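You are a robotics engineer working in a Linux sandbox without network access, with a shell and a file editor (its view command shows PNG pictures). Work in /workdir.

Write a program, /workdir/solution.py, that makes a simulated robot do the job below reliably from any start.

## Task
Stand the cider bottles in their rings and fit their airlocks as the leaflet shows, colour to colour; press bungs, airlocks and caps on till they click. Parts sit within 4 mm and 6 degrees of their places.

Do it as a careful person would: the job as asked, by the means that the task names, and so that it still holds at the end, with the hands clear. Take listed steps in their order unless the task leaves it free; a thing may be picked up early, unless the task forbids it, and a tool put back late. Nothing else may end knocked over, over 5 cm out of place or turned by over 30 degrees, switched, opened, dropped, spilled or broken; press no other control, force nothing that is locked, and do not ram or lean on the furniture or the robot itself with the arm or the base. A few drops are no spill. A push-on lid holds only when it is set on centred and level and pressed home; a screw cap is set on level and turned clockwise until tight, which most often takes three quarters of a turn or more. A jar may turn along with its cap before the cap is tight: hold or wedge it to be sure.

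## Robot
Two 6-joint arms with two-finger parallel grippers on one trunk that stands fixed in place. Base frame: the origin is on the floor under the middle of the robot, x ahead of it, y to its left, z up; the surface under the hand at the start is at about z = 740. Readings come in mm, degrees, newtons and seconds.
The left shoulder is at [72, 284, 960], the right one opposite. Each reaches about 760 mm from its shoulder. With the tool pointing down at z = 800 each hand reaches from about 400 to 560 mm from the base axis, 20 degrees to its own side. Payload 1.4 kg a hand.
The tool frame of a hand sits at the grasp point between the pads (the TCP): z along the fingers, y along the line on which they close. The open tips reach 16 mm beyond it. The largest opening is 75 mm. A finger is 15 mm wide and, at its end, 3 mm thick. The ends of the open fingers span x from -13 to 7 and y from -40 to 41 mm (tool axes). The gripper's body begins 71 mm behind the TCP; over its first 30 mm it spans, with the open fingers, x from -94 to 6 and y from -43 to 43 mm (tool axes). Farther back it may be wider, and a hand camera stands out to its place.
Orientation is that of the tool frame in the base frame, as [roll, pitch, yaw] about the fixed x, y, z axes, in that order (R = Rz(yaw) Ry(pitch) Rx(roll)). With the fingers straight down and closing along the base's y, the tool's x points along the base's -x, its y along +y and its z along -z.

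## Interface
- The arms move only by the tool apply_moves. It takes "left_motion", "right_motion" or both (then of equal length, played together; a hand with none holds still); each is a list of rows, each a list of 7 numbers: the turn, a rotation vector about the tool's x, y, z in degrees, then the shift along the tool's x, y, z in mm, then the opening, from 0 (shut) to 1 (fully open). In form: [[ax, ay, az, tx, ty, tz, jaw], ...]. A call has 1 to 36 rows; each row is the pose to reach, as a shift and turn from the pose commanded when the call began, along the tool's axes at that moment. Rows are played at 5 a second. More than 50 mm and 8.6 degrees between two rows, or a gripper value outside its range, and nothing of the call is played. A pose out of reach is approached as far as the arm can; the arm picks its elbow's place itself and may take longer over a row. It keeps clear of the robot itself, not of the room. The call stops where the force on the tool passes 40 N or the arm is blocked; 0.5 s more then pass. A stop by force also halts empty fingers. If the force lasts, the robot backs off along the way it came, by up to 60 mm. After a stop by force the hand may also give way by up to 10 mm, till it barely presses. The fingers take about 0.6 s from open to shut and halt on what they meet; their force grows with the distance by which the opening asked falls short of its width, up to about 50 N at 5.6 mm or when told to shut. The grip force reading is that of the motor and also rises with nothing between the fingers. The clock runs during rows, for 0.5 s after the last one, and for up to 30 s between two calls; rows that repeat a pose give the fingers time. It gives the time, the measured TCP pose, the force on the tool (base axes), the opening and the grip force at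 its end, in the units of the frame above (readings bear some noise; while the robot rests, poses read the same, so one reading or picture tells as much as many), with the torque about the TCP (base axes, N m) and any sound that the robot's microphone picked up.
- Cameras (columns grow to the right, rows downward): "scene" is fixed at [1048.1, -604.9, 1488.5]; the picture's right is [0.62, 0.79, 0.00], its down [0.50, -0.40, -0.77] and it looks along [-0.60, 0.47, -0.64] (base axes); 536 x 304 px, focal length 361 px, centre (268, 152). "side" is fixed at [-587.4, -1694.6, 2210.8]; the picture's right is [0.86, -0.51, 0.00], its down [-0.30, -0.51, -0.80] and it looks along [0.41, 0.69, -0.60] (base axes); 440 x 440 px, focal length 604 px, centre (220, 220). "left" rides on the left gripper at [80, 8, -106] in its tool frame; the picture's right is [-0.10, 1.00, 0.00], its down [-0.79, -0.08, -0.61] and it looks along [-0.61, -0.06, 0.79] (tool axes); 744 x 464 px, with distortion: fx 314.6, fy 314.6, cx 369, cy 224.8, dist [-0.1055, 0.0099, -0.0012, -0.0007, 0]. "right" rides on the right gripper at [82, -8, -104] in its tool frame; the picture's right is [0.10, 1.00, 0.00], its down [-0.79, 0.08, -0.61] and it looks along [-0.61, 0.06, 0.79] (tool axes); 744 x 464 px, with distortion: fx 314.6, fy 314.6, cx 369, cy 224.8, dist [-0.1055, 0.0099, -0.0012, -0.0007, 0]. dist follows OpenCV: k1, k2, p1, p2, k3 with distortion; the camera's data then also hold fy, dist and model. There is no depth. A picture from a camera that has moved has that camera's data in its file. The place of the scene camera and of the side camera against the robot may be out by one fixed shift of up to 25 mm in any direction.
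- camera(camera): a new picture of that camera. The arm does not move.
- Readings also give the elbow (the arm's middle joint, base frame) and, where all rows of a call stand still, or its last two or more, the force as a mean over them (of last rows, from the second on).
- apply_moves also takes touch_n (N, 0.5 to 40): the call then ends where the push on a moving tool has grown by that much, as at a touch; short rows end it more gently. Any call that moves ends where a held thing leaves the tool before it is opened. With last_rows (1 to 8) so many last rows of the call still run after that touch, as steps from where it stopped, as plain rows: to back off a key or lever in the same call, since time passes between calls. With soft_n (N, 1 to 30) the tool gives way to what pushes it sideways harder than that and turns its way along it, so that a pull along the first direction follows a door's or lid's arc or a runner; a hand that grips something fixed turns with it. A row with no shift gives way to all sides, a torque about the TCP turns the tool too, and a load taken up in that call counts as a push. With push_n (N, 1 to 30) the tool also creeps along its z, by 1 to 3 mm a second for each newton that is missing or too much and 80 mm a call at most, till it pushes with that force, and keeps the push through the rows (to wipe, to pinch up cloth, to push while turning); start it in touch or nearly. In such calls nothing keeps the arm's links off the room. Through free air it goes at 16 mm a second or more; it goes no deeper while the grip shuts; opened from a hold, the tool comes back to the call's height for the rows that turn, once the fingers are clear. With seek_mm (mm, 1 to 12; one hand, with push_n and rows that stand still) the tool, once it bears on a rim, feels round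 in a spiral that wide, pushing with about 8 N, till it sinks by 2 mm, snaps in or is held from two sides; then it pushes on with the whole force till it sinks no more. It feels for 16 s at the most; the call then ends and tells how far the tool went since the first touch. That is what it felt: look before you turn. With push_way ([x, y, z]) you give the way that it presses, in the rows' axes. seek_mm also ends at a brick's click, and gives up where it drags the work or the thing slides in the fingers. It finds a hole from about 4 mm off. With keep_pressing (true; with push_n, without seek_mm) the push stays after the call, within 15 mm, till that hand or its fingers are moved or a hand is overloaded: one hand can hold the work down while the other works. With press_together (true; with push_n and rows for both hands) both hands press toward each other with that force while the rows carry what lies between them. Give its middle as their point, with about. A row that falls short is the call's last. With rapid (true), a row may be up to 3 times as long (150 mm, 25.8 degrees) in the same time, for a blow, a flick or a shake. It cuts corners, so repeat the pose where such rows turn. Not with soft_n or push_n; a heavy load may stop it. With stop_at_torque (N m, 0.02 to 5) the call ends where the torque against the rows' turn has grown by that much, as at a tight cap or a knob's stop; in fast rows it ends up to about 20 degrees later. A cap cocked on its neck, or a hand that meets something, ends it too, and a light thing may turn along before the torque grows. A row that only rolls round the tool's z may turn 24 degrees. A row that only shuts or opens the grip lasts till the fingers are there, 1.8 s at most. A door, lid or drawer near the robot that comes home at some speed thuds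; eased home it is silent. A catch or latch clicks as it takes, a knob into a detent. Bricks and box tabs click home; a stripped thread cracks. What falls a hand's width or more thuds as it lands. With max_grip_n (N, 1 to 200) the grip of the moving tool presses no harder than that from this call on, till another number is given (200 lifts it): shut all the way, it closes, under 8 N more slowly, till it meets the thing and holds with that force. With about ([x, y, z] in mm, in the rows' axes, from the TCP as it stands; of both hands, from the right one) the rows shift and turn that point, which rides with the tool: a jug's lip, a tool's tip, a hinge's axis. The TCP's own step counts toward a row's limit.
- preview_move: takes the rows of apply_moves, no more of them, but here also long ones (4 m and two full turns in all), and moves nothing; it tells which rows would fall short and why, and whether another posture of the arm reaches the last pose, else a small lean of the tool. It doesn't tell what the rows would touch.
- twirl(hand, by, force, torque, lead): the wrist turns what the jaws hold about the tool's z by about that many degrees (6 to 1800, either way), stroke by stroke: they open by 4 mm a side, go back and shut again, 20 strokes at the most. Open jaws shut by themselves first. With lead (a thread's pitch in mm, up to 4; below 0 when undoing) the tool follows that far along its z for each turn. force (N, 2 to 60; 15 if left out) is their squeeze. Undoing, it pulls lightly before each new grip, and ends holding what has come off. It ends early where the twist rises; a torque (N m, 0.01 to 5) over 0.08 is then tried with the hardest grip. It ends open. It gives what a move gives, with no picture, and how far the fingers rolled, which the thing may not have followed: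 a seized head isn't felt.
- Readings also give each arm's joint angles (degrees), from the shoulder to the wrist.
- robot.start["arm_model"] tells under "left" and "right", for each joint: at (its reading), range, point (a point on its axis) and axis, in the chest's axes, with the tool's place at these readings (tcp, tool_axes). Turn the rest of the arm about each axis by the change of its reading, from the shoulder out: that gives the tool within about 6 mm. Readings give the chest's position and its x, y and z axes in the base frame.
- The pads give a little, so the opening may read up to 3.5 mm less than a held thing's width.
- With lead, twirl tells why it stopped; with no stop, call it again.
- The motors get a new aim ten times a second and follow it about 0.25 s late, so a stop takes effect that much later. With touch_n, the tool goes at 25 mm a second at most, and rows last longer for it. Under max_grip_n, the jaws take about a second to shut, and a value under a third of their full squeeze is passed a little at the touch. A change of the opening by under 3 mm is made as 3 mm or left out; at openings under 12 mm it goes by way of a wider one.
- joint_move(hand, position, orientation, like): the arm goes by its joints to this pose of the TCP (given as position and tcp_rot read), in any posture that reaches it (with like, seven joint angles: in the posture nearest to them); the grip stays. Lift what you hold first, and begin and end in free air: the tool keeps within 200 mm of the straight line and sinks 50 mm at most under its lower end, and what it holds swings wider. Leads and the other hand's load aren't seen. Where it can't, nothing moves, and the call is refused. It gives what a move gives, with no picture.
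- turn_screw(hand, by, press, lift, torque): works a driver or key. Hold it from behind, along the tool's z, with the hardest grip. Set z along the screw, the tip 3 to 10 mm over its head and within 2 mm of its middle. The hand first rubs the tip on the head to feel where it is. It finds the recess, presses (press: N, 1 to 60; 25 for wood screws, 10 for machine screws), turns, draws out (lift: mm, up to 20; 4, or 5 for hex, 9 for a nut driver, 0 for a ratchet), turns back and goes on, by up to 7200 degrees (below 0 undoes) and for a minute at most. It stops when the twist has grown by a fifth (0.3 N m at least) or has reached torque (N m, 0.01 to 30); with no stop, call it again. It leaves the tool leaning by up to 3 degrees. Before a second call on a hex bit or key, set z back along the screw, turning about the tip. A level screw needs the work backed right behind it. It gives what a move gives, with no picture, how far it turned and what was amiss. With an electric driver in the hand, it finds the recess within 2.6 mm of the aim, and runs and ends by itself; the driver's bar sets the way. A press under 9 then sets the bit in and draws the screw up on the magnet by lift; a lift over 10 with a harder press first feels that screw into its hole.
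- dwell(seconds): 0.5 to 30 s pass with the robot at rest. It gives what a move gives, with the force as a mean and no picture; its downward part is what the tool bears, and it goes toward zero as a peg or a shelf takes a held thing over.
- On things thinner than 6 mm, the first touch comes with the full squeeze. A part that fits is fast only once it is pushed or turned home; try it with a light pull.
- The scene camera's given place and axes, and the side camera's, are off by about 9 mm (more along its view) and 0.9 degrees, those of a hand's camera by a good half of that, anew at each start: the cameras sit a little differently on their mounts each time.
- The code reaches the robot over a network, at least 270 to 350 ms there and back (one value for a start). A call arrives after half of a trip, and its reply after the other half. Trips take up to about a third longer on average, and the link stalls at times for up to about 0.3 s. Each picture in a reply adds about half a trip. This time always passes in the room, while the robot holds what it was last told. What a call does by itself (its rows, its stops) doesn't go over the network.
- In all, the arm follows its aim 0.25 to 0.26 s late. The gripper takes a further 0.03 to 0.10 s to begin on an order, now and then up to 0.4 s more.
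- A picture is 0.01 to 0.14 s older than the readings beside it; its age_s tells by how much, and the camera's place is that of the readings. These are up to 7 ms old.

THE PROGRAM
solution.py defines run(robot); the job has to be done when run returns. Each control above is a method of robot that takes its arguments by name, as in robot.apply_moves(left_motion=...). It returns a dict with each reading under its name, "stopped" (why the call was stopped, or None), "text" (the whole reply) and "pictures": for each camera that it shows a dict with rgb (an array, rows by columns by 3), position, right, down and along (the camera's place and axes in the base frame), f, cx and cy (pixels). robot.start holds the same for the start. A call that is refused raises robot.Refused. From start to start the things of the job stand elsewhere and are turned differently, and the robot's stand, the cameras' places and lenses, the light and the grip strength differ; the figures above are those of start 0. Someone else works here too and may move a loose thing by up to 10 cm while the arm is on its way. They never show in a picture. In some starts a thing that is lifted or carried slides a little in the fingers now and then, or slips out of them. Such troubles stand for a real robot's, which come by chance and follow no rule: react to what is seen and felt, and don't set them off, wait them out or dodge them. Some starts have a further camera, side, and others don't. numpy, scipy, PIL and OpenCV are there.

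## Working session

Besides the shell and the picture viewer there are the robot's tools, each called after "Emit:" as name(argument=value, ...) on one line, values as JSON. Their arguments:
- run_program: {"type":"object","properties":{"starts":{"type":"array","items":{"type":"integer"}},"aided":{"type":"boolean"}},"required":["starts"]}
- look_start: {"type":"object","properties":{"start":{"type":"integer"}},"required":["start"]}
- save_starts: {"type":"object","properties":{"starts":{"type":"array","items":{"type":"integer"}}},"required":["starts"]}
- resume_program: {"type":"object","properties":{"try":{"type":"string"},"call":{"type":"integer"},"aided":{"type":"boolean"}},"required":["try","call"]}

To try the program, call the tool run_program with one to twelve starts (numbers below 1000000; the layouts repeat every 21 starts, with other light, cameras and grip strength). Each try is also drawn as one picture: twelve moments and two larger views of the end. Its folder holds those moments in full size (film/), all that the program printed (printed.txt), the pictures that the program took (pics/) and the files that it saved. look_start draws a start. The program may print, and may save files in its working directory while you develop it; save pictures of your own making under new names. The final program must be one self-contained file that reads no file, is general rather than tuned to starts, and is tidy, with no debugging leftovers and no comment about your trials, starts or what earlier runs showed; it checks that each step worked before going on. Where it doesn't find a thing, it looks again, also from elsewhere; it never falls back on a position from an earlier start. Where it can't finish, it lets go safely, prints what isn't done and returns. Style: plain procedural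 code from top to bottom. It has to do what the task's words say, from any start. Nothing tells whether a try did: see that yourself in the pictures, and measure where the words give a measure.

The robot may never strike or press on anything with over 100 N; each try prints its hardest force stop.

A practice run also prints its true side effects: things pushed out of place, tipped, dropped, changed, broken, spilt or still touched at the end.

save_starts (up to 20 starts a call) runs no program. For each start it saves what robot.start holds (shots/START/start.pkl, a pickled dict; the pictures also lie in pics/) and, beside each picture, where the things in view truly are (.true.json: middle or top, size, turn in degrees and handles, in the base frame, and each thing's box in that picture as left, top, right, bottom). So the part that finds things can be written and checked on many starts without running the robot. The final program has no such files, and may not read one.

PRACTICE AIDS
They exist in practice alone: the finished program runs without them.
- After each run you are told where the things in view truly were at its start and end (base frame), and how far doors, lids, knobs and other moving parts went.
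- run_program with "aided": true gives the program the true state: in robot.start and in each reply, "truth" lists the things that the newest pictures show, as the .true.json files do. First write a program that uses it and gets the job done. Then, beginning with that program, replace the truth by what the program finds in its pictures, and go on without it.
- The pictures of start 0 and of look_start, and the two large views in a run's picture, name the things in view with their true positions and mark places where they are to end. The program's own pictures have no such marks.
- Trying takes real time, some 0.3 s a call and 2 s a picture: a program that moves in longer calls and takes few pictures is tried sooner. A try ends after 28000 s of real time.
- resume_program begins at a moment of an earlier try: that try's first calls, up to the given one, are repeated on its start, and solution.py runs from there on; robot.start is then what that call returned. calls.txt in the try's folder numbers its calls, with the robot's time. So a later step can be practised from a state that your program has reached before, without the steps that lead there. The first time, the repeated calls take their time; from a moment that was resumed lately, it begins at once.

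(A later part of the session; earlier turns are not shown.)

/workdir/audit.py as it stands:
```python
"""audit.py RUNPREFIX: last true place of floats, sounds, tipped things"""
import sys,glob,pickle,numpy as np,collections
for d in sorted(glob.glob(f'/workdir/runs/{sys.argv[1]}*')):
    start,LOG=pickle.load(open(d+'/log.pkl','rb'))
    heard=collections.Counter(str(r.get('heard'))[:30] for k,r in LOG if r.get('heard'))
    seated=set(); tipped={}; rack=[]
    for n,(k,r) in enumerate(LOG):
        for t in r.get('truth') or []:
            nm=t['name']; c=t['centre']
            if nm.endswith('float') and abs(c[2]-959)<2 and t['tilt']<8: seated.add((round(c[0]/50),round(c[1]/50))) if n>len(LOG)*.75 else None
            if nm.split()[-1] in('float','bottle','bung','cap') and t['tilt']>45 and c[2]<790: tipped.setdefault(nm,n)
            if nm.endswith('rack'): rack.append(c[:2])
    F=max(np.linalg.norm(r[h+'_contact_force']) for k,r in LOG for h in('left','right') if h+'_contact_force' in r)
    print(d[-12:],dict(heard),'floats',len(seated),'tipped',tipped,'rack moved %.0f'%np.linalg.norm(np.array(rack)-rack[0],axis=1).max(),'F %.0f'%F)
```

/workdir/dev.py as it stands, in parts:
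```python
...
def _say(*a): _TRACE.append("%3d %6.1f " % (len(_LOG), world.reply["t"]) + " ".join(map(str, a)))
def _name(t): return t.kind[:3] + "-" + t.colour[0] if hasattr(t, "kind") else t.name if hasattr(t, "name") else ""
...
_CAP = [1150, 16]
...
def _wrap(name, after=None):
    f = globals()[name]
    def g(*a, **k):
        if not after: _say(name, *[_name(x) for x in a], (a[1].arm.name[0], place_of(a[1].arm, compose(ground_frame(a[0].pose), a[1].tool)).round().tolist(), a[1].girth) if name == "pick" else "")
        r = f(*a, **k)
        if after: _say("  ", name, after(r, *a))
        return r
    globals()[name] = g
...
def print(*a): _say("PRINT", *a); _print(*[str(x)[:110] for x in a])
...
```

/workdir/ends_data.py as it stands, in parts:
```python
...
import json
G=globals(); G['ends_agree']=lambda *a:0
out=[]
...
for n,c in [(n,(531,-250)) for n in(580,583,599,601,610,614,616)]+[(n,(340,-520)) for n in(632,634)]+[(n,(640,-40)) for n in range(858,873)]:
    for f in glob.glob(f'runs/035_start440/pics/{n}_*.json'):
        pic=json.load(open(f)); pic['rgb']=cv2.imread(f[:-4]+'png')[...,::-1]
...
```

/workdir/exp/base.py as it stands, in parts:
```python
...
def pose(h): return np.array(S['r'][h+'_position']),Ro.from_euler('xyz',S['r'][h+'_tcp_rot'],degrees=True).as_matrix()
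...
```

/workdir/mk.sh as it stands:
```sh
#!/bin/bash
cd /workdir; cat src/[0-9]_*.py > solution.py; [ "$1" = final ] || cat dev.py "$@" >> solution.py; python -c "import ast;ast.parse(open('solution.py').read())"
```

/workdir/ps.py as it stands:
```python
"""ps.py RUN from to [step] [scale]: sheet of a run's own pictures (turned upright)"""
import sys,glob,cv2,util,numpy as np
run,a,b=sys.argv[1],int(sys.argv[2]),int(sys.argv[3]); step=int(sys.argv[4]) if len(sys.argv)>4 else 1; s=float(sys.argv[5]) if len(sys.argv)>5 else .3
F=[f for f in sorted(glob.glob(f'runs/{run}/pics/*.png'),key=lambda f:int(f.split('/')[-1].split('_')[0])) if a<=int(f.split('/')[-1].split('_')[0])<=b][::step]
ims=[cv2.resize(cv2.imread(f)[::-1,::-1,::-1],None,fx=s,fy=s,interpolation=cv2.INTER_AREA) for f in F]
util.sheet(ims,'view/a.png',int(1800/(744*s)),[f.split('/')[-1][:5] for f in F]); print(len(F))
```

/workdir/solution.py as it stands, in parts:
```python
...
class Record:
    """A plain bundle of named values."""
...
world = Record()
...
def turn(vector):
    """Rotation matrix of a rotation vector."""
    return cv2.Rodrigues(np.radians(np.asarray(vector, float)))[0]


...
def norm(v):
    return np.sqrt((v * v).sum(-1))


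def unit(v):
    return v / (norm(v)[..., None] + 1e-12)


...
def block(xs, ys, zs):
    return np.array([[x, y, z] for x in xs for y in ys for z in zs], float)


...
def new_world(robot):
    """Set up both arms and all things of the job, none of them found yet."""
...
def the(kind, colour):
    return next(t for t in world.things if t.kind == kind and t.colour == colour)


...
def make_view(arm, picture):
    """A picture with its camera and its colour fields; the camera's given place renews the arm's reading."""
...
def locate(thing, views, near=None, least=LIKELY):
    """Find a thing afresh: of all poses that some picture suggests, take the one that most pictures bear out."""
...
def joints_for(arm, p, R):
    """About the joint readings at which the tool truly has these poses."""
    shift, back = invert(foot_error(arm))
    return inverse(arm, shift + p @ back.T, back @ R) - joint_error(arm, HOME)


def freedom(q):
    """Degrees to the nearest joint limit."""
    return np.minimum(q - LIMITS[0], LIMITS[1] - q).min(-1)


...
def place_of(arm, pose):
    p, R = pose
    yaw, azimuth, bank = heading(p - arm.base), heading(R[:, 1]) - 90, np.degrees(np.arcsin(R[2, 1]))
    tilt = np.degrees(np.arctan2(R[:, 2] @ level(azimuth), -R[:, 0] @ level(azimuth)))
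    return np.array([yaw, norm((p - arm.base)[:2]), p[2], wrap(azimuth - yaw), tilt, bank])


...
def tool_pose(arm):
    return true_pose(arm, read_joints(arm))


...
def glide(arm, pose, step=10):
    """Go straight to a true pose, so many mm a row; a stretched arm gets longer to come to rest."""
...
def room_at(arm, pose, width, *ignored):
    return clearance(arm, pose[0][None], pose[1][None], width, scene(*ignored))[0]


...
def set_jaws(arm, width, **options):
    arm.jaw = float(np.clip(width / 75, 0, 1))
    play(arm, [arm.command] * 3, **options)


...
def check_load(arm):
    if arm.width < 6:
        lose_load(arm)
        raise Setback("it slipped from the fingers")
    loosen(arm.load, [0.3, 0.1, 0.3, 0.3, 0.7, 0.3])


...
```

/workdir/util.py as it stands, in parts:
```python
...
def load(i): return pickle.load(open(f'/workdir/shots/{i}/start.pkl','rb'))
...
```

View /workdir/view/b.png

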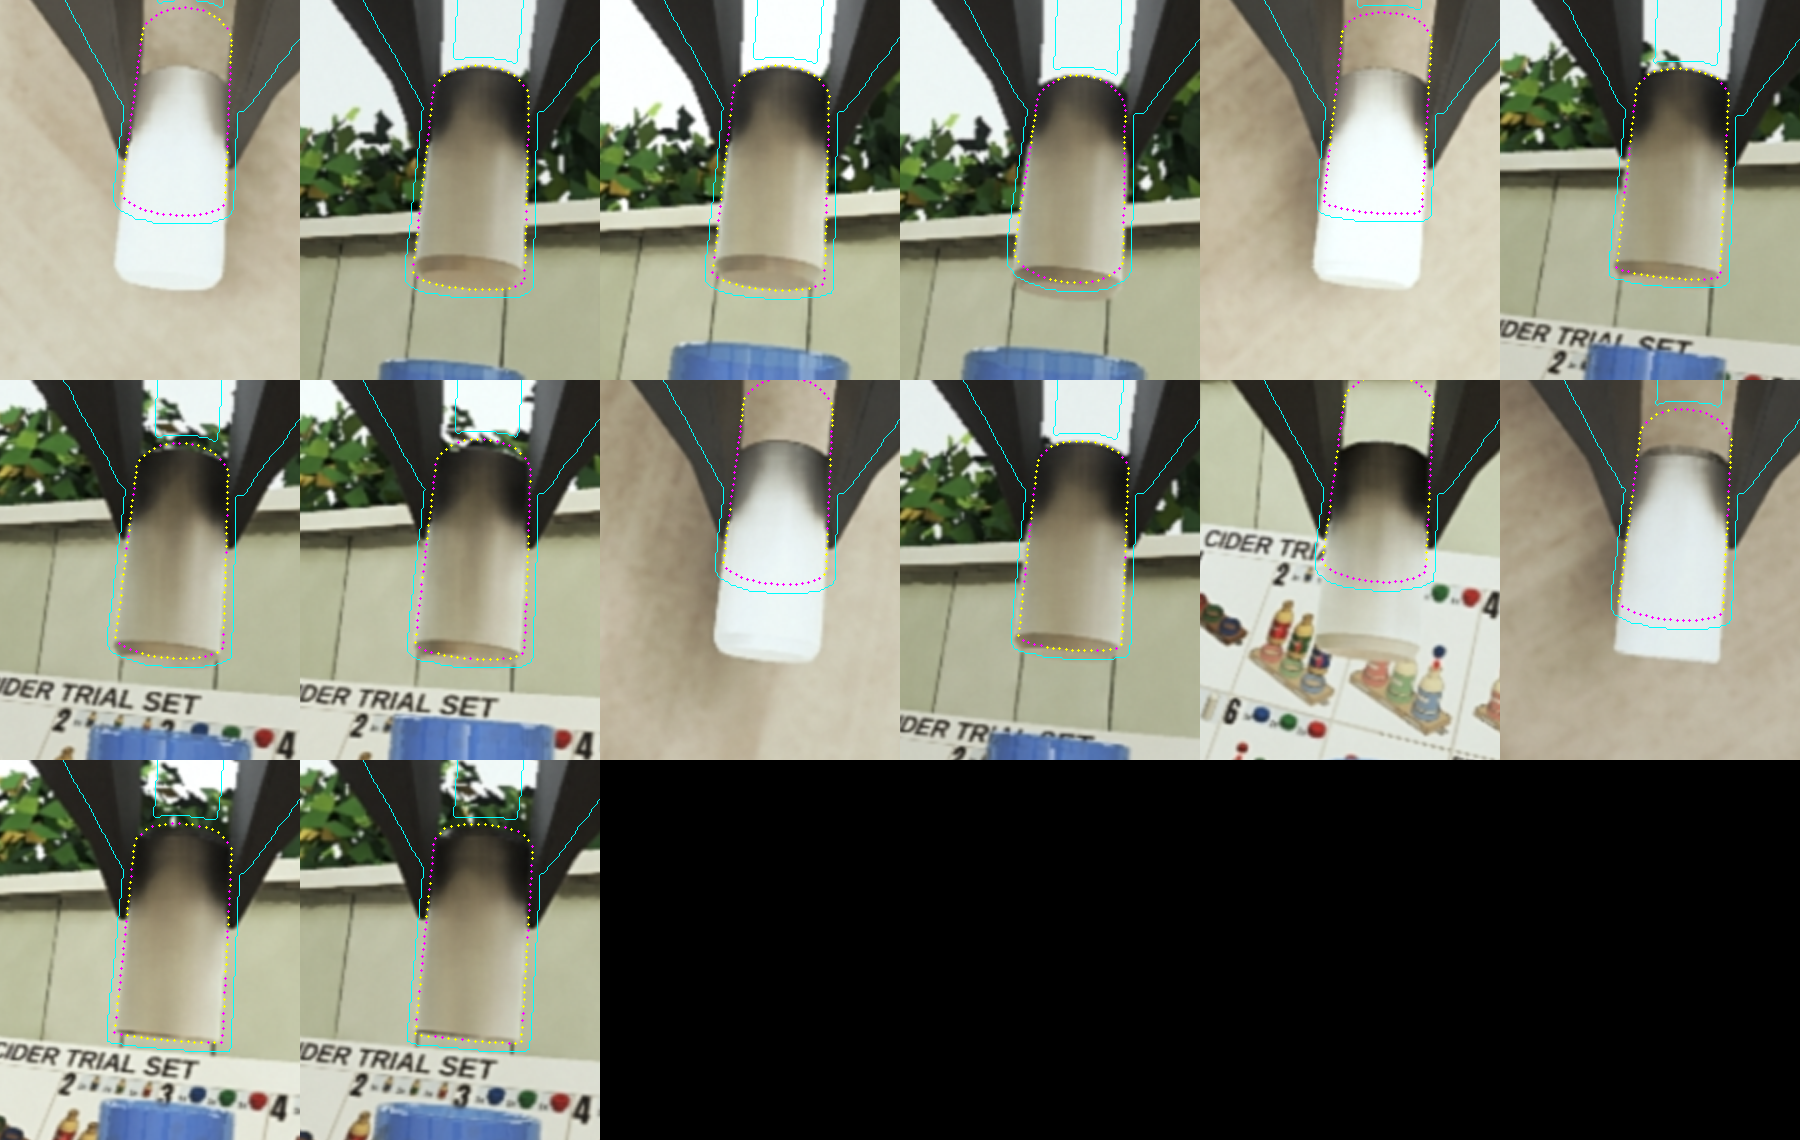

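```bash
cd /workdir && cat > slips.py <<'E'
import sys,glob,pickle,numpy as np,re
for d in sorted(glob.glob('runs/0[234][0-9]_*/trace.txt')):
    if d[5:8]<sys.argv[1]: continue
    T=open(d).read().split('\n'); ev=[(i,l) for i,l in enumerate(T) if 'PRINT' in l and 'slipped' in l]
    if not ev: continue
    start,LOG=pickle.load(open(d.replace('trace.txt','log.pkl'),'rb'))
    for i,l in ev:
        w=l.split(); n=int(w[0]); col,kind=w[3],w[4].strip(':')
        pk=next(x for x in T[i::-1] if ' pick ' in x); npk=sum(' pick ' in x for x in T[:i]); t0=float(pk.split()[1])
        k,r=next(x for x in LOG[n-1::-1] if 'camera' not in x[0]); h='left' if 'left_motion' in k else 'right'
        nxt=next((t for k2,r2 in LOG[n:] for t in r2.get('truth') or [] if t['name'].endswith(kind) and (kind=='float' and t['tilt']>10 or t['name'].startswith(col))),None)
        print(d[5:-10],col,kind,'pick#%d +%.0fs'%(npk,float(w[1])-t0),np.round(r[h+'_position']),(r.get('heard') or '')[:20],nxt and (nxt['centre'],nxt['tilt']))
E
python slips.py 025
```

```text
028_start213 red airlock pick#14 +48s [386. 433. 784.]  ([326.0, 252.0, 757.0], 91)
028_start213 blue cap pick#19 +46s [ 404. -344.  780.]  ([665.0, -56.0, 747.0], 0)
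028_start214 green bottle pick#2 +35s [-116.  634.  925.]  ([-156.0, 639.0, 773.0], 90)
030_start212 blue bottle pick#5 +21s [ 426.  512. 1081.] thud ([348.0, 613.0, 773.0], 90)
030_start222 green airlock pick#11 +33s [350. 119. 784.]  ([329.0, 95.0, 757.0], 91)
```

```bash
cd /workdir && for r in 028 029 030 031 032 033 034 035; do echo "== $r: $(cat runs/${r}_*/printed.txt | grep ': ' | sed 's/^[a-z]* //' | sort | uniq -c | sort -rn | head -7 | cut -c5-60 | tr '\n' ';')"; done; grep -c "left the tool" runs/03[0-5]*/calls.txt | grep -v ":0"; grep -v "apply_moves$" runs/035_start420/calls.txt | grep -v camera | head
```

```text
== 028:  11 bottle: the fingers did not get round it;  8 bottle: not found;  7 bung: it is not where it was;  4 cap: not found;  3 cap: it is not where it was;  3 cap: it did not come along;  3 airlock: no free way;
== 029:   2 bottle: it has moved;
== 030:  11 airlock: no hand can get at it;  6 airlock: the fingers missed it;  4 cap: it did not come along;  3 airlock: it has moved;  2 bung: it lies badly in the fingers;  2 bung: it has moved;  1 float: no free way;
== 031:  11 bottle: out of reach;  9 bottle: it is not where it was;  5 cap: not found;  2 float: the arm is off its course;  2 bung: the fingers missed it;  1 float: stopped in row 1 (right hand): the force on t;  1 float: something is in the way;
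== 032:   2 float: it lies badly in the fingers;  2 float: it is not where it was;  1 float: the fingers did not get round it;  1 float: no place to look from;  1 float: it is not in its cup;  1 float: it has moved;  1 cap: it has moved;
== 033:  10 float: no hand can get at it;  4 airlock: no hand can get at it;  1 float: it is not where it was;  1 bung: it has moved;  1 airlock: it has moved;  1 Not fitted: red cap, green cap, blue cap, white floa;
== 034:   2 bung: it has moved;  1 bung: it is not where it was;  1 airlock: it has moved;
== 035:   4 airlock: it slipped from the fingers;  3 airlock: it has moved;  2 float: it slipped from the fingers;  2 float: it does not go in;  1 float: something is in the way;  1 float: it lies badly in the fingers;  1 float: it is not in its cup;
```

```bash
cd /workdir && python ps.py 035_start420 50 235 1 0.24; head -60 runs/035_start420/calls.txt | tail -5
```

```text
40
56 126.8 s apply_moves
57 127.1 s camera
58 128.8 s apply_moves
59 130.9 s apply_moves
60 132.6 s apply_moves
```

View /workdir/view/a.png

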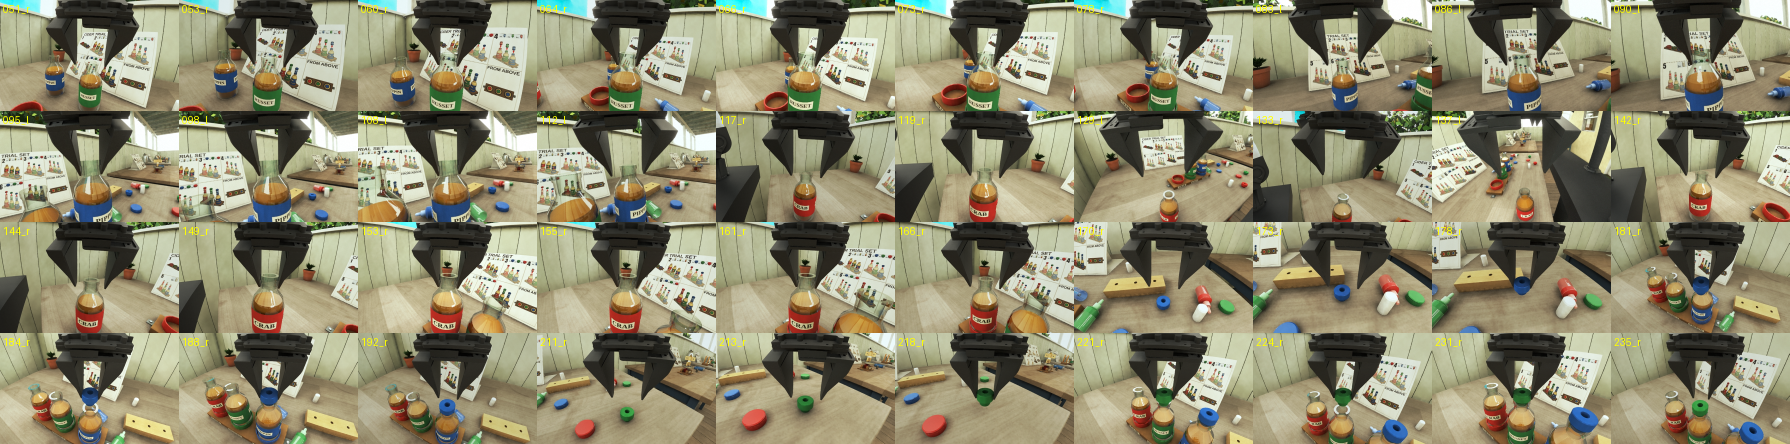

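```bash
cd /workdir && cat > stress_float.py <<'E'
# ======== practice only: topple each float once
_dropped = set(); _rng = np.random.default_rng(1)
_pick0 = pick
def pick(thing, grasp):
    _pick0(thing, grasp)
    if thing.kind == "float" and thing.slot not in _dropped:
        _dropped.add(thing.slot); arm = grasp.arm; p, R = tool_pose(arm); tilt = place_of(arm, (p, R))[4]
        for _ in range(30):
            goal = (p + 25 * Z, turn(Z * _rng.uniform(-50, 50)) @ R @ turn(Y * _rng.choice([-38, 38])))
            if room_at(arm, goal, 40) > 12 and freedom(joints_for(arm, goal[0][None], goal[1][None]))[0] > 5: break
        else: return
        _say("STRESS drop"); glide(arm, (p + 25 * Z, R)); glide(arm, goal); arm.load = None
        try: set_jaws(arm, 40); set_jaws(arm, 0)
        finally: arm.load = thing
        check_load(arm)
_wrap("ends_agree", lambda r, v, t, pose: "%s %s f%.2f d%.0f" % (_name(t), r, pose[1][:, 2] @ unit(v.camera[0] - pose[0]), norm(v.camera[0] - pose[0]))) if False else None
_CAP[:] = [1400, 24]
E
sed -i '/if False else None/d' stress_float.py; bash mk.sh stress_float.py; tail -3 solution.py; grep -n "def run" solution.py; python - <<'E'
import pickle
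src=open('/workdir/ends_data.py').read()
exec(src[:src.index("G=globals()")])
s0=util.load(0)
for n in (583,614,616,868,872,632,634):
    f=glob.glob(f'runs/035_start440/pics/{n}_*.json')[0]; pic=json.load(open(f)); pic['rgb']=cv2.imread(f[:-4]+'png')[...,::-1]; h=f.split('_')[-1][:-5]
    new_world(Record(start=s0,Refused=ValueError)); arm=world.arms[h=='right']; arm.width=75 if n in(583,868) else 42; v=make_view(arm,pic); t=the('float','white')
    world.table=block(np.arange(250,700,50),np.arange(-600,250,50),(740,)); locate(t,[v]); print(n,t.ends_known,'top away from camera %.2f'%(t.pose[1][:,2]@unit(t.pose[0]-v.camera[0])))
E
```

```text
        finally: arm.load = thing
        check_load(arm)
_CAP[:] = [1400, 24]
2228:def run(robot):
2290:def run(robot):
583 True top away from camera 0.40
614 False top away from camera 0.58
616 False top away from camera 0.55
868 True top away from camera 0.71
872 True top away from camera 0.56
632 False top away from camera -0.34
634 False top away from camera -0.42
```

Emit:
run_program(starts=[420,429,433,435,440,445,448,453,457], aided=true)

```text
start 420: the program ran to its end; ended at 1388 s after 709 calls; force stops 0; side effects: none; picture: runs/036_start420/film.png
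truly, at the start (base frame, mm): red trial bottle middle [316.0, 210.0, 812.0], turned -42.0 degrees; airlock float middle [316.0, -224.0, 762.0], turned 169.0 degrees; green trial bottle middle [641.0, -34.0, 812.0], turned 47.0 degrees; airlock float middle [488.0, -501.0, 762.0], turned 174.0 degrees; blue trial bottle middle [628.0, 107.0, 812.0], turned 46.0 degrees; airlock float middle [739.0, -301.0, 762.0], turned -62.0 degrees; red bung middle [262.0, -297.0, 753.0], turned -41.0 degrees; red airlock middle [524.0, -539.0, 757.0], turned 75.0 degrees; red airlock cap middle [336.0, -394.0, 747.0], turned -163.0 degrees; green bung middle [321.0, -492.0, 753.0], turned -78.0 degrees; green airlock middle [522.0, -249.0, 757.0], turned -110.0 degrees; green airlock cap middle [495.0, -595.0, 747.0], turned 54.0 degrees; blue bung middle [532.0, -426.0, 753.0], turned -126.0 degrees; blue airlock middle [599.0, -146.0, 757.0], turned -10.0 degrees; blue airlock cap middle [463.0, -331.0, 747.0], turned 29.0 degrees; airlock rack middle [610.0, -350.0, 755.0], turned -90.0 degrees
truly, at the end (base frame, mm): red trial bottle middle [499.0, 51.0, 832.0], turned -66.0 degrees; airlock float middle [503.0, -149.0, 959.0], turned -95.0 degrees; green trial bottle middle [501.0, -50.0, 832.0], turned 52.0 degrees; airlock float middle [504.0, -50.0, 959.0], turned 142.0 degrees; blue trial bottle middle [502.0, -150.0, 832.0], turned 28.0 degrees; airlock float middle [499.0, 50.0, 959.0], turned -3.0 degrees; red bung middle [499.0, 51.0, 906.0], turned 0.0 degrees; red airlock middle [499.0, 51.0, 944.0], turned 9.0 degrees; red airlock cap middle [499.0, 51.0, 983.0], turned -86.0 degrees; green bung middle [501.0, -50.0, 906.0], turned -12.0 degrees; green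 airlock middle [501.0, -50.0, 944.0], turned 87.0 degrees; green airlock cap middle [501.0, -50.0, 983.0], turned 111.0 degrees; blue bung middle [502.0, -150.0, 906.0], turned -94.0 degrees; blue airlock middle [502.0, -150.0, 944.0], turned -152.0 degrees; blue airlock cap middle [502.0, -150.0, 983.0], turned 52.0 degrees
blue airlock: it slipped from the fingers
white float: it slipped from the fingers
white float: it slipped from the fingers
All three bottles are fitted.
calls 709 pics 162 t 1388 cpu 83

start 429: the program ran to its end; ended at 1469 s after 744 calls; force stops 0; side effects: none; picture: runs/036_start429/film.png
truly, at the start (base frame, mm): red trial bottle middle [308.0, 357.0, 812.0], turned 43.0 degrees; airlock float middle [593.0, 228.0, 762.0], turned -39.0 degrees; green trial bottle middle [421.0, 272.0, 812.0], turned -125.0 degrees; airlock float middle [595.0, -16.0, 762.0], turned 85.0 degrees; blue trial bottle middle [365.0, 156.0, 812.0], turned -176.0 degrees; airlock float middle [710.0, -34.0, 762.0], turned 113.0 degrees; red bung middle [542.0, -431.0, 753.0], turned -129.0 degrees; red airlock middle [469.0, -431.0, 757.0], turned -168.0 degrees; red airlock cap middle [434.0, -288.0, 747.0], turned 81.0 degrees; green bung middle [683.0, -269.0, 753.0], turned -126.0 degrees; green airlock middle [552.0, -303.0, 757.0], turned 151.0 degrees; green airlock cap middle [359.0, 38.0, 747.0], turned -154.0 degrees; blue bung middle [678.0, 39.0, 753.0], turned 162.0 degrees; blue airlock middle [426.0, -196.0, 757.0], turned -142.0 degrees; blue airlock cap middle [282.0, -67.0, 747.0], turned -26.0 degrees
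truly, at the end (base frame, mm): red trial bottle middle [500.0, 198.0, 832.0], turned -2.0 degrees; airlock float middle [499.0, 98.0, 959.0], turned 58.0 degrees; green trial bottle middle [500.0, 100.0, 832.0], turned -145.0 degrees; airlock float middle [753.0, -41.0, 751.0], turned -6.0 degrees; blue trial bottle middle [500.0, -1.0, 832.0], turned 171.0 degrees; airlock float middle [498.0, 198.0, 959.0], turned 171.0 degrees; red bung middle [500.0, 198.0, 906.0], turned -39.0 degrees; red airlock middle [500.0, 198.0, 944.0], turned 165.0 degrees; red airlock cap middle [434.0, -288.0, 747.0], turned 81.0 degrees; green bung middle [500.0, 100.0, 906.0], turned -72.0 degrees; green airlock middle [500.0, 100.0, 944.0], turned 126.0 degrees; green airlock cap middle [359.0, 38.0, 747.0], turned -154.0 degrees; blue bung middle [500.0, -1.0, 906.0], turned 169.0 degrees; blue airlock middle [500.0, -1.0, 944.0], turned -151.0 degrees; blue airlock cap middle [282.0, -67.0, 747.0], turned -26.0 degrees
green bung: it does not go in
green airlock: it has moved
white float: it slipped from the fingers
white float: no hand can get at it
white float: no place to look from
white float: no hand can get at it
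white float: no place to look from
white float: it slipped from the fingers
white float: no place to look from
white float: no hand can get at it
white float: no hand can get at it
white float: no hand can get at it
white float: no hand can get at it
white float: no place to look from
Not fitted: red cap, green cap, blue cap, white float
calls 744 pics 168 t 1469 cpu 117

start 433: the program ran to its end; ended at 1296 s after 681 calls; force stops 0; side effects: none; picture: runs/036_start433/film.png
truly, at the start (base frame, mm): red trial bottle middle [390.0, 376.0, 812.0], turned -118.0 degrees; airlock float middle [707.0, -4.0, 762.0], turned -167.0 degrees; green trial bottle middle [745.0, 402.0, 812.0], turned -91.0 degrees; airlock float middle [593.0, 29.0, 762.0], turned 72.0 degrees; blue trial bottle middle [653.0, 155.0, 812.0], turned -23.0 degrees; airlock float middle [541.0, -466.0, 762.0], turned 99.0 degrees; red bung middle [312.0, -196.0, 753.0], turned -140.0 degrees; red airlock middle [461.0, -353.0, 757.0], turned 8.0 degrees; red airlock cap middle [393.0, -135.0, 747.0], turned 20.0 degrees; green bung middle [458.0, -161.0, 753.0], turned -125.0 degrees; green airlock middle [689.0, -276.0, 757.0], turned -145.0 degrees; green airlock cap middle [389.0, -361.0, 747.0], turned -111.0 degrees; blue bung middle [491.0, -293.0, 753.0], turned 2.0 degrees; blue airlock middle [703.0, -186.0, 757.0], turned 23.0 degrees; blue airlock cap middle [324.0, -2.0, 747.0], turned 42.0 degrees; airlock rack middle [610.0, -200.0, 755.0], turned -90.0 degrees
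truly, at the end (base frame, mm): red trial bottle middle [498.0, 200.0, 832.0], turned -145.0 degrees; airlock float middle [497.0, 201.0, 959.0], turned -120.0 degrees; green trial bottle middle [501.0, 99.0, 832.0], turned -124.0 degrees; airlock float middle [500.0, 100.0, 959.0], turned 49.0 degrees; blue trial bottle middle [499.0, 0.0, 832.0], turned -44.0 degrees; red bung middle [498.0, 200.0, 906.0], turned -88.0 degrees; red airlock middle [498.0, 200.0, 944.0], turned 37.0 degrees; red airlock cap middle [498.0, 200.0, 983.0], turned 61.0 degrees; green bung middle [501.0, 99.0, 906.0], turned -97.0 degrees; green airlock middle [501.0, 99.0, 944.0], turned 145.0 degrees; green airlock cap middle [501.0, 99.0, 983.0], turned -58.0 degrees; blue bung middle [499.0, 0.0, 906.0], turned 35.0 degrees; blue airlock middle [499.0, 0.0, 944.0], turned -114.0 degrees; blue airlock cap middle [499.0, 0.0, 983.0], turned 28.0 degrees
green airlock: it has moved
white float: it slipped from the fingers
All three bottles are fitted.
calls 681 pics 151 t 1296 cpu 95

start 435: the program ran to its end; ended at 1214 s after 677 calls; force stops 0; side effects: none; picture: runs/036_start435/film.png
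truly, at the start (base frame, mm): red trial bottle middle [386.0, 257.0, 812.0], turned -85.0 degrees; airlock float middle [710.0, -216.0, 762.0], turned -72.0 degrees; green trial bottle middle [644.0, -39.0, 812.0], turned -142.0 degrees; airlock float middle [437.0, -245.0, 762.0], turned -77.0 degrees; blue trial bottle middle [624.0, 81.0, 812.0], turned -90.0 degrees; airlock float middle [697.0, -117.0, 762.0], turned -122.0 degrees; red bung middle [720.0, -417.0, 753.0], turned -53.0 degrees; red airlock middle [590.0, -154.0, 757.0], turned -4.0 degrees; red airlock cap middle [329.0, -166.0, 747.0], turned -23.0 degrees; green bung middle [652.0, -175.0, 753.0], turned -172.0 degrees; green airlock middle [536.0, -448.0, 757.0], turned 6.0 degrees; green airlock cap middle [492.0, -462.0, 747.0], turned -111.0 degrees; blue bung middle [418.0, -416.0, 753.0], turned -42.0 degrees; blue airlock middle [415.0, -548.0, 757.0], turned 32.0 degrees; blue airlock cap middle [379.0, -92.0, 747.0], turned -53.0 degrees; airlock rack middle [610.0, -350.0, 755.0], turned -90.0 degrees
truly, at the end (base frame, mm): red trial bottle middle [499.0, 49.0, 832.0], turned -107.0 degrees; airlock float middle [498.0, -49.0, 959.0], turned -46.0 degrees; green trial bottle middle [499.0, -51.0, 832.0], turned -136.0 degrees; airlock float middle [500.0, -150.0, 959.0], turned -49.0 degrees; blue trial bottle middle [498.0, -151.0, 832.0], turned -92.0 degrees; airlock float middle [500.0, 49.0, 959.0], turned -125.0 degrees; red bung middle [499.0, 49.0, 906.0], turned -4.0 degrees; red airlock middle [499.0, 49.0, 944.0], turned -119.0 degrees; red airlock cap middle [499.0, 49.0, 983.0], turned 7.0 degrees; green bung middle [499.0, -51.0, 906.0], turned -170.0 degrees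; green airlock middle [499.0, -51.0, 944.0], turned -94.0 degrees; green airlock cap middle [499.0, -51.0, 983.0], turned -60.0 degrees; blue bung middle [498.0, -151.0, 906.0], turned -5.0 degrees; blue airlock middle [498.0, -151.0, 944.0], turned -155.0 degrees; blue airlock cap middle [498.0, -151.0, 983.0], turned -66.0 degrees
white float: it slipped from the fingers
All three bottles are fitted.
calls 677 pics 146 t 1214 cpu 82

start 440: the program ran to its end; ended at 1261 s after 650 calls; force stops 0; side effects: none; picture: runs/036_start440/film.png
truly, at the start (base frame, mm): red trial bottle middle [477.0, 330.0, 812.0], turned 156.0 degrees; airlock float middle [706.0, -69.0, 762.0], turned 98.0 degrees; green trial bottle middle [364.0, 179.0, 812.0], turned 60.0 degrees; airlock float middle [637.0, 36.0, 762.0], turned -93.0 degrees; blue trial bottle middle [616.0, 133.0, 812.0], turned -61.0 degrees; airlock float middle [279.0, -333.0, 762.0], turned 175.0 degrees; red bung middle [635.0, -102.0, 753.0], turned 169.0 degrees; red airlock middle [568.0, -406.0, 757.0], turned 13.0 degrees; red airlock cap middle [309.0, -57.0, 747.0], turned -40.0 degrees; green bung middle [681.0, -489.0, 753.0], turned -74.0 degrees; green airlock middle [447.0, -449.0, 757.0], turned 19.0 degrees; green airlock cap middle [367.0, -346.0, 747.0], turned -127.0 degrees; blue bung middle [490.0, -554.0, 753.0], turned 2.0 degrees; blue airlock middle [374.0, -353.0, 771.0], turned 130.0 degrees; blue airlock cap middle [350.0, 70.0, 747.0], turned 81.0 degrees; airlock rack middle [613.0, -329.0, 755.0], turned -86.0 degrees
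truly, at the end (base frame, mm): red trial bottle middle [500.0, 99.0, 832.0], turned 127.0 degrees; airlock float middle [500.0, 99.0, 959.0], turned 101.0 degrees; green trial bottle middle [500.0, 1.0, 832.0], turned 43.0 degrees; airlock float middle [499.0, 1.0, 959.0], turned -52.0 degrees; blue trial bottle middle [499.0, -101.0, 832.0], turned -87.0 degrees; airlock float middle [501.0, -102.0, 959.0], turned -154.0 degrees; red bung middle [500.0, 99.0, 906.0], turned 171.0 degrees; red airlock middle [500.0, 99.0, 944.0], turned -86.0 degrees; red airlock cap middle [500.0, 99.0, 983.0], turned -9.0 degrees; green bung middle [500.0, 1.0, 906.0], turned -33.0 degrees; green airlock middle [500.0, 1.0, 944.0], turned -129.0 degrees; green airlock cap middle [500.0, 1.0, 983.0], turned -83.0 degrees; blue bung middle [499.0, -101.0, 906.0], turned 56.0 degrees; blue airlock middle [499.0, -101.0, 944.0], turned -147.0 degrees; blue airlock cap middle [499.0, -101.0, 983.0], turned 53.0 degrees
red airlock: it slipped from the fingers
All three bottles are fitted.
calls 650 pics 150 t 1261 cpu 85

start 445: the program ran to its end; ended at 1260 s after 671 calls; force stops 0; side effects: none; picture: runs/036_start445/film.png
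truly, at the start (base frame, mm): red trial bottle middle [329.0, 678.0, 812.0], turned 75.0 degrees; airlock float middle [726.0, 338.0, 762.0], turned -26.0 degrees; green trial bottle middle [-4.0, 742.0, 812.0], turned 27.0 degrees; airlock float middle [488.0, 293.0, 762.0], turned 170.0 degrees; blue trial bottle middle [74.0, 649.0, 812.0], turned -171.0 degrees; airlock float middle [388.0, 488.0, 762.0], turned -143.0 degrees; red bung middle [565.0, 44.0, 753.0], turned 175.0 degrees; red airlock middle [415.0, 274.0, 757.0], turned -98.0 degrees; red airlock cap middle [762.0, 189.0, 747.0], turned 41.0 degrees; green bung middle [542.0, 524.0, 753.0], turned 126.0 degrees; green airlock middle [520.0, 426.0, 757.0], turned 73.0 degrees; green airlock cap middle [508.0, 204.0, 747.0], turned 159.0 degrees; blue bung middle [418.0, 106.0, 753.0], turned -105.0 degrees; blue airlock middle [488.0, 600.0, 758.0], turned 126.0 degrees; blue airlock cap middle [484.0, 545.0, 747.0], turned 132.0 degrees
truly, at the end (base frame, mm): red trial bottle middle [247.0, 531.0, 832.0], turned 72.0 degrees; airlock float middle [249.0, 532.0, 959.0], turned 14.0 degrees; green trial bottle middle [320.0, 461.0, 832.0], turned -40.0 degrees; airlock float middle [319.0, 462.0, 959.0], turned -171.0 degrees; blue trial bottle middle [390.0, 389.0, 832.0], turned 118.0 degrees; airlock float middle [391.0, 389.0, 959.0], turned 163.0 degrees; red bung middle [247.0, 531.0, 906.0], turned -106.0 degrees; red airlock middle [247.0, 531.0, 944.0], turned -129.0 degrees; red airlock cap middle [247.0, 531.0, 983.0], turned 103.0 degrees; green bung middle [320.0, 461.0, 906.0], turned 132.0 degrees; green airlock middle [320.0, 461.0, 944.0], turned -151.0 degrees; green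 airlock cap middle [320.0, 461.0, 983.0], turned -157.0 degrees; blue bung middle [390.0, 389.0, 906.0], turned -61.0 degrees; blue airlock middle [390.0, 389.0, 944.0], turned -153.0 degrees; blue airlock cap middle [390.0, 389.0, 983.0], turned 106.0 degrees
white float: it slipped from the fingers
white float: no free way
All three bottles are fitted.
calls 671 pics 157 t 1260 cpu 116

start 448: the program ran to its end; ended at 1645 s after 829 calls; force stops 0; side effects: none; picture: runs/036_start448/film.png
truly, at the start (base frame, mm): red trial bottle middle [254.0, 376.0, 812.0], turned 31.0 degrees; airlock float middle [604.0, -92.0, 762.0], turned -86.0 degrees; green trial bottle middle [430.0, 594.0, 812.0], turned -20.0 degrees; airlock float middle [556.0, 168.0, 762.0], turned 19.0 degrees; blue trial bottle middle [586.0, 613.0, 812.0], turned -75.0 degrees; airlock float middle [474.0, 174.0, 762.0], turned 59.0 degrees; red bung middle [401.0, -42.0, 753.0], turned 84.0 degrees; red airlock middle [432.0, 13.0, 757.0], turned -82.0 degrees; red airlock cap middle [628.0, -162.0, 747.0], turned 27.0 degrees; green bung middle [543.0, -220.0, 753.0], turned 33.0 degrees; green airlock middle [612.0, -4.0, 757.0], turned -33.0 degrees; green airlock cap middle [341.0, 30.0, 747.0], turned -33.0 degrees; blue bung middle [688.0, -75.0, 753.0], turned 176.0 degrees; blue airlock middle [642.0, 153.0, 757.0], turned 104.0 degrees; blue airlock cap middle [580.0, 283.0, 747.0], turned 23.0 degrees; airlock rack middle [547.0, 46.0, 755.0], turned -86.0 degrees
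truly, at the end (base frame, mm): red trial bottle middle [448.0, 449.0, 832.0], turned 0.0 degrees; airlock float middle [451.0, 449.0, 959.0], turned -1.0 degrees; green trial bottle middle [449.0, 349.0, 832.0], turned -50.0 degrees; airlock float middle [447.0, 250.0, 959.0], turned 109.0 degrees; blue trial bottle middle [449.0, 250.0, 832.0], turned -113.0 degrees; airlock float middle [449.0, 351.0, 959.0], turned 4.0 degrees; red bung middle [448.0, 449.0, 906.0], turned 160.0 degrees; red airlock middle [448.0, 449.0, 944.0], turned 100.0 degrees; red airlock cap middle [448.0, 449.0, 983.0], turned 118.0 degrees; green bung middle [449.0, 349.0, 906.0], turned 89.0 degrees; green airlock middle [449.0, 349.0, 944.0], turned -139.0 degrees; green airlock cap middle [449.0, 349.0, 983.0], turned 18.0 degrees; blue bung middle [449.0, 250.0, 906.0], turned -128.0 degrees; blue airlock middle [449.0, 250.0, 944.0], turned -176.0 degrees; blue airlock cap middle [449.0, 250.0, 983.0], turned -1.0 degrees
white float: it slipped from the fingers
white float: it does not go in
white float: no free place to put it down
white float: no free place to put it down
white float: no free place to put it down
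blue cap: it is not where it was
All three bottles are fitted.
calls 829 pics 185 t 1645 cpu 129

start 453: the program ran to its end; ended at 1652 s after 813 calls; force stops 0; side effects: none; picture: runs/036_start453/film.png
truly, at the start (base frame, mm): red trial bottle middle [574.0, 340.0, 812.0], turned 86.0 degrees; airlock float middle [717.0, -146.0, 762.0], turned 38.0 degrees; green trial bottle middle [366.0, 151.0, 812.0], turned -94.0 degrees; airlock float middle [294.0, -199.0, 762.0], turned -13.0 degrees; blue trial bottle middle [342.0, 282.0, 812.0], turned -137.0 degrees; airlock float middle [463.0, -109.0, 762.0], turned -97.0 degrees; red bung middle [544.0, -436.0, 753.0], turned -117.0 degrees; red airlock middle [570.0, -104.0, 757.0], turned -97.0 degrees; red airlock cap middle [445.0, -227.0, 747.0], turned 168.0 degrees; green bung middle [764.0, -349.0, 753.0], turned -106.0 degrees; green airlock middle [726.0, -391.0, 757.0], turned 14.0 degrees; green airlock cap middle [627.0, -37.0, 747.0], turned 1.0 degrees; blue bung middle [487.0, -367.0, 753.0], turned -8.0 degrees; blue airlock middle [621.0, 68.0, 757.0], turned 118.0 degrees; blue airlock cap middle [387.0, -125.0, 747.0], turned -24.0 degrees; airlock rack middle [589.0, -213.0, 755.0], turned -89.0 degrees
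truly, at the end (base frame, mm): red trial bottle middle [501.0, 200.0, 832.0], turned 67.0 degrees; airlock float middle [503.0, 200.0, 959.0], turned 110.0 degrees; green trial bottle middle [499.0, 101.0, 832.0], turned -92.0 degrees; airlock float middle [499.0, 1.0, 959.0], turned -31.0 degrees; blue trial bottle middle [498.0, 0.0, 832.0], turned -177.0 degrees; airlock float middle [497.0, 101.0, 959.0], turned -96.0 degrees; red bung middle [501.0, 200.0, 906.0], turned 10.0 degrees; red airlock middle [501.0, 200.0, 944.0], turned 170.0 degrees; red airlock cap middle [501.0, 200.0, 983.0], turned -151.0 degrees; green bung middle [499.0, 101.0, 906.0], turned -53.0 degrees; green airlock middle [499.0, 101.0, 944.0], turned 141.0 degrees; green airlock cap middle [499.0, 101.0, 983.0], turned 8.0 degrees; blue bung middle [498.0, 0.0, 906.0], turned 147.0 degrees; blue airlock middle [498.0, 0.0, 944.0], turned 133.0 degrees; blue airlock cap middle [498.0, 0.0, 983.0], turned -6.0 degrees
green bung: something is in the way
red bung: it has moved
blue bung: it slipped from the fingers
blue airlock: it slipped from the fingers
white float: it slipped from the fingers
white float: it slipped from the fingers
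All three bottles are fitted.
calls 813 pics 177 t 1652 cpu 130

start 457: the program ran to its end; ended at 1383 s after 743 calls; force stops 0; side effects: none; picture: runs/036_start457/film.png
truly, at the start (base frame, mm): red trial bottle middle [442.0, 427.0, 812.0], turned 153.0 degrees; airlock float middle [692.0, -71.0, 762.0], turned 22.0 degrees; green trial bottle middle [447.0, 700.0, 812.0], turned -86.0 degrees; airlock float middle [597.0, -316.0, 762.0], turned -48.0 degrees; blue trial bottle middle [588.0, 497.0, 812.0], turned 20.0 degrees; airlock float middle [394.0, -209.0, 762.0], turned 3.0 degrees; red bung middle [550.0, -241.0, 753.0], turned 40.0 degrees; red airlock middle [374.0, 156.0, 757.0], turned -14.0 degrees; red airlock cap middle [355.0, 200.0, 747.0], turned -41.0 degrees; green bung middle [495.0, -140.0, 753.0], turned 67.0 degrees; green airlock middle [645.0, 349.0, 757.0], turned -103.0 degrees; green airlock cap middle [649.0, 93.0, 747.0], turned -45.0 degrees; blue bung middle [321.0, -114.0, 753.0], turned 159.0 degrees; blue airlock middle [660.0, 163.0, 757.0], turned -173.0 degrees; blue airlock cap middle [617.0, 250.0, 747.0], turned 74.0 degrees; airlock rack middle [610.0, -100.0, 755.0], turned -90.0 degrees
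truly, at the end (base frame, mm): red trial bottle middle [500.0, 299.0, 832.0], turned 134.0 degrees; airlock float middle [499.0, 300.0, 959.0], turned 98.0 degrees; green trial bottle middle [500.0, 199.0, 832.0], turned -145.0 degrees; airlock float middle [501.0, 200.0, 959.0], turned 9.0 degrees; blue trial bottle middle [499.0, 99.0, 832.0], turned -25.0 degrees; airlock float middle [500.0, 101.0, 959.0], turned 151.0 degrees; red bung middle [500.0, 299.0, 906.0], turned 108.0 degrees; red airlock middle [500.0, 299.0, 944.0], turned 142.0 degrees; red airlock cap middle [500.0, 299.0, 983.0], turned -23.0 degrees; green bung middle [500.0, 199.0, 906.0], turned 99.0 degrees; green airlock middle [500.0, 199.0, 944.0], turned -83.0 degrees; green airlock cap middle [500.0, 199.0, 983.0], turned -29.0 degrees; blue bung middle [499.0, 99.0, 906.0], turned 173.0 degrees; blue airlock middle [499.0, 99.0, 944.0], turned 137.0 degrees; blue airlock cap middle [499.0, 99.0, 983.0], turned 53.0 degrees
white float: it slipped from the fingers
white float: it slipped from the fingers
All three bottles are fitted.
calls 743 pics 166 t 1382 cpu 101
```

```bash
cd /workdir && python slips.py 036; grep -c STRESS runs/036*/trace.txt | tr '\n' ' '; python audit.py 036 | cut -c1-220
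```

```text
036_start420 blue airlock pick#7 +23s [ 600. -147.  798.]  ([595.0, -156.0, 757.0], 91)
036_start420 white float pick#15 +34s [ 484. -503.  839.]  ([493.0, -540.0, 751.0], 89)
036_start420 white float pick#18 +28s [ 315. -225.  843.]  ([327.0, -242.0, 751.0], 89)
036_start429 white float pick#17 +33s [594. -18. 836.]  ([753.0, -41.0, 751.0], 90)
036_start429 white float pick#18 +34s [598. 225. 832.]  ([585.0, 232.0, 751.0], 89)
036_start433 white float pick#18 +32s [ 539. -472.  843.]  ([545.0, -464.0, 751.0], 89)
036_start435 white float pick#15 +31s [ 429. -241.  858.]  ([430.0, -209.0, 751.0], 89)
036_start440 red airlock pick#8 +30s [332. 141. 845.]  ([339.0, 111.0, 757.0], 91)
036_start445 white float pick#12 +33s [484. 291. 850.]  ([500.0, 256.0, 751.0], 89)
036_start448 white float pick#15 +34s [556. 166. 843.]  ([535.0, 171.0, 751.0], 89)
036_start453 blue bung pick#11 +23s [ 490. -278.  849.]  ([392.0, -325.0, 754.0], 63)
036_start453 blue airlock pick#13 +31s [298.  10. 845.]  ([311.0, -2.0, 757.0], 91)
036_start453 white float pick#21 +35s [ 458. -113.  847.]  ([452.0, -78.0, 751.0], 89)
036_start453 white float pick#24 +34s [ 288. -207.  856.]  ([314.0, -190.0, 751.0], 89)
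036_start457 white float pick#18 +30s [ 599. -316.  834.]  ([596.0, -342.0, 751.0], 89)
036_start457 white float pick#21 +32s [ 401. -207.  832.]  ([433.0, -196.0, 751.0], 90)
runs/036_start420/trace.txt:2 runs/036_start429/trace.txt:2 runs/036_start433/trace.txt:1 runs/036_start435/trace.txt:1 runs/036_start440/trace.txt:0 runs/036_start445/trace.txt:1 runs/036_start448/trace.txt:1 runs/036_start453/trace.txt:2 runs/036_start457/trace.txt:2 036_start420 {'snap': 9} floats 3 tipped {'airlock float': 488} rack moved 0 F 25
036_start429 {'snap': 6} floats 2 tipped {'airlock float': 617} rack moved 0 F 25
036_start433 {'snap': 9} floats 3 tipped {'airlock float': 525} rack moved 0 F 25
036_start435 {'snap': 9} floats 3 tipped {'airlock float': 506} rack moved 0 F 24
036_start440 {'snap': 9} floats 3 tipped {} rack moved 0 F 28
036_start445 {'snap': 9} floats 3 tipped {'airlock float': 460} rack moved 0 F 25
036_start448 {'snap': 9} floats 3 tipped {'airlock float': 469} rack moved 6 F 25
036_start453 {'snap': 9} floats 3 tipped {'blue bung': 275, 'airlock float': 579} rack moved 1 F 26
036_start457 {'snap': 9} floats 3 tipped {'airlock float': 518} rack moved 0 F 26
```

```bash
cd /workdir && cat ctx.sh tr.sh; ./ctx.sh 036_start440 "slipped" 12 4 | cut -c1-200; ./ctx.sh 036_start453 "bung: it slipped" 8 3 | cut -c1-200; ./ctx.sh 036_start453 "airlock: it slipped" 8 3 | cut -c1-200;  ./ctx.sh 036_start420 "airlock: it slipped" 8 3 | cut -c1-200
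```

```text
#!/bin/bash
# ctx.sh RUN pattern before after [nth]
n=$(grep "PRINT.*$2" runs/$1*/trace.txt | sed -n "${5:-1}p" | awk '{print $1}'); ./tr.sh $1 $((n-$3)) $((n+$4)) | cut -c1-135
#!/bin/bash
# tr.sh RUNDIRPREFIX from to
awk -v a=$2 -v b=$3 '$1>=a && $1<=b' /workdir/runs/$1*/trace.txt | sed -E 's/ est\[[^]]*\]//g; s/ +/ /g; s/\[ /[/g; s/\. / /g' | cut -c1-170
259 505.6 pick air-r ('l', [-32.0, 260.0, 761.0, 57.0, -24.0, 0.0], np.float64(34.0))
263 520.9 locate cap-b 1.0 t0 err[-0.9 0.6 0 ] t0
263 520.9 look air-r[0.89 n109 s1.8] t92 err[-1.9 0 -0.8] t91
265 523.7 look air-r[0.89 n118 s1.1] t92 err[-1.6 0.1 -1 ] t91
267 527.2 settle miss[0.2 0.3 0.3] trim[-0.1 0.1 0.2 -0.2 0.2 -0.2]
268 529.9 set_jaws w33.5 f18.7
269 532.1 insert left bot-r 
270 532.1 look air-r[0.84 n118 s1.8] t91 err[-1.1 0.3 -0.6] t91
271 535.8 HEARD/STOP None stopped in row 10 (left hand): the held thing left the tool; the commanded pose is now the measured one
271 535.8 PRINT red airlock: it slipped from the fingers
271 535.8 recover 
272 537.4 set_jaws w33.9 f0.1
272 537.4 search air-r 
269 541.3 look bun-b[1.00 n67 s0.6] t0 err[-1.1 -0.9 -0.2] t0
271 544.3 look bun-b[1.00 n76 s0.6] t0 err[-0.9 -1 -0.2] t0
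272 546.7 settle miss[-0.2 0.4 1 ] trim[0 0 0 0 0 0.]
273 549.5 set_jaws w30.7 f11.8
274 551.8 insert right bot-b 
275 551.8 look bun-b[1.00 n81 s1.2] t1 err[-0.7 -1.5 -0.3] t0
276 555.2 HEARD/STOP None stopped in row 7 (right hand): the held thing left the tool; the commanded pose is now the measured one
276 555.2 PRINT blue bung: it slipped from the fingers
276 555.2 recover 
277 557.0 set_jaws w34.0 f0.0
277 557.0 search bun-b 
340 670.0 look air-b[0.96 n132 s1.1] t90 err[-2.6 -1.1 -0.9] t90
343 674.6 settle miss[0.1 -0.1 -0.5] trim[-0.1 -0.2 -0 0 0.1 -0.3]
344 677.5 set_jaws w32.2 f17.9
345 679.8 insert left bot-b 
346 679.8 look air-b[0.93 n137 s1.0] t91 err[-3.4 -0.6 0.3] t90
347 683.7 HEARD/STOP None stopped in row 11 (left hand): the held thing left the tool; the commanded pose is now the measured one
347 683.7 PRINT blue airlock: it slipped from the fingers
347 683.7 recover 
348 685.4 set_jaws w43.3 f0.0
348 685.4 search air-b 
247 487.5 look air-b[0.98 n95 s2.1] t91 err[-0.3 0.1 -0.4] t90
249 490.4 look air-b[0.99 n92 s1.5] t91 err[-0.3 -0.2 -0.4] t90
251 494.1 settle miss[-0.2 0.3 0.2] trim[0 0.5 -1.1 0.6 0.3 0.1]
252 496.2 set_jaws w32.9 f18.6
253 498.9 HEARD/STOP None stopped in row 8 (right hand): the held thing left the tool; the commanded pose is now the measured one
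253 498.9 PRINT blue airlock: it slipped from the fingers
253 498.9 recover 
254 501.0 set_jaws w28.9 f0.0
255 503.0 search air-b 
```

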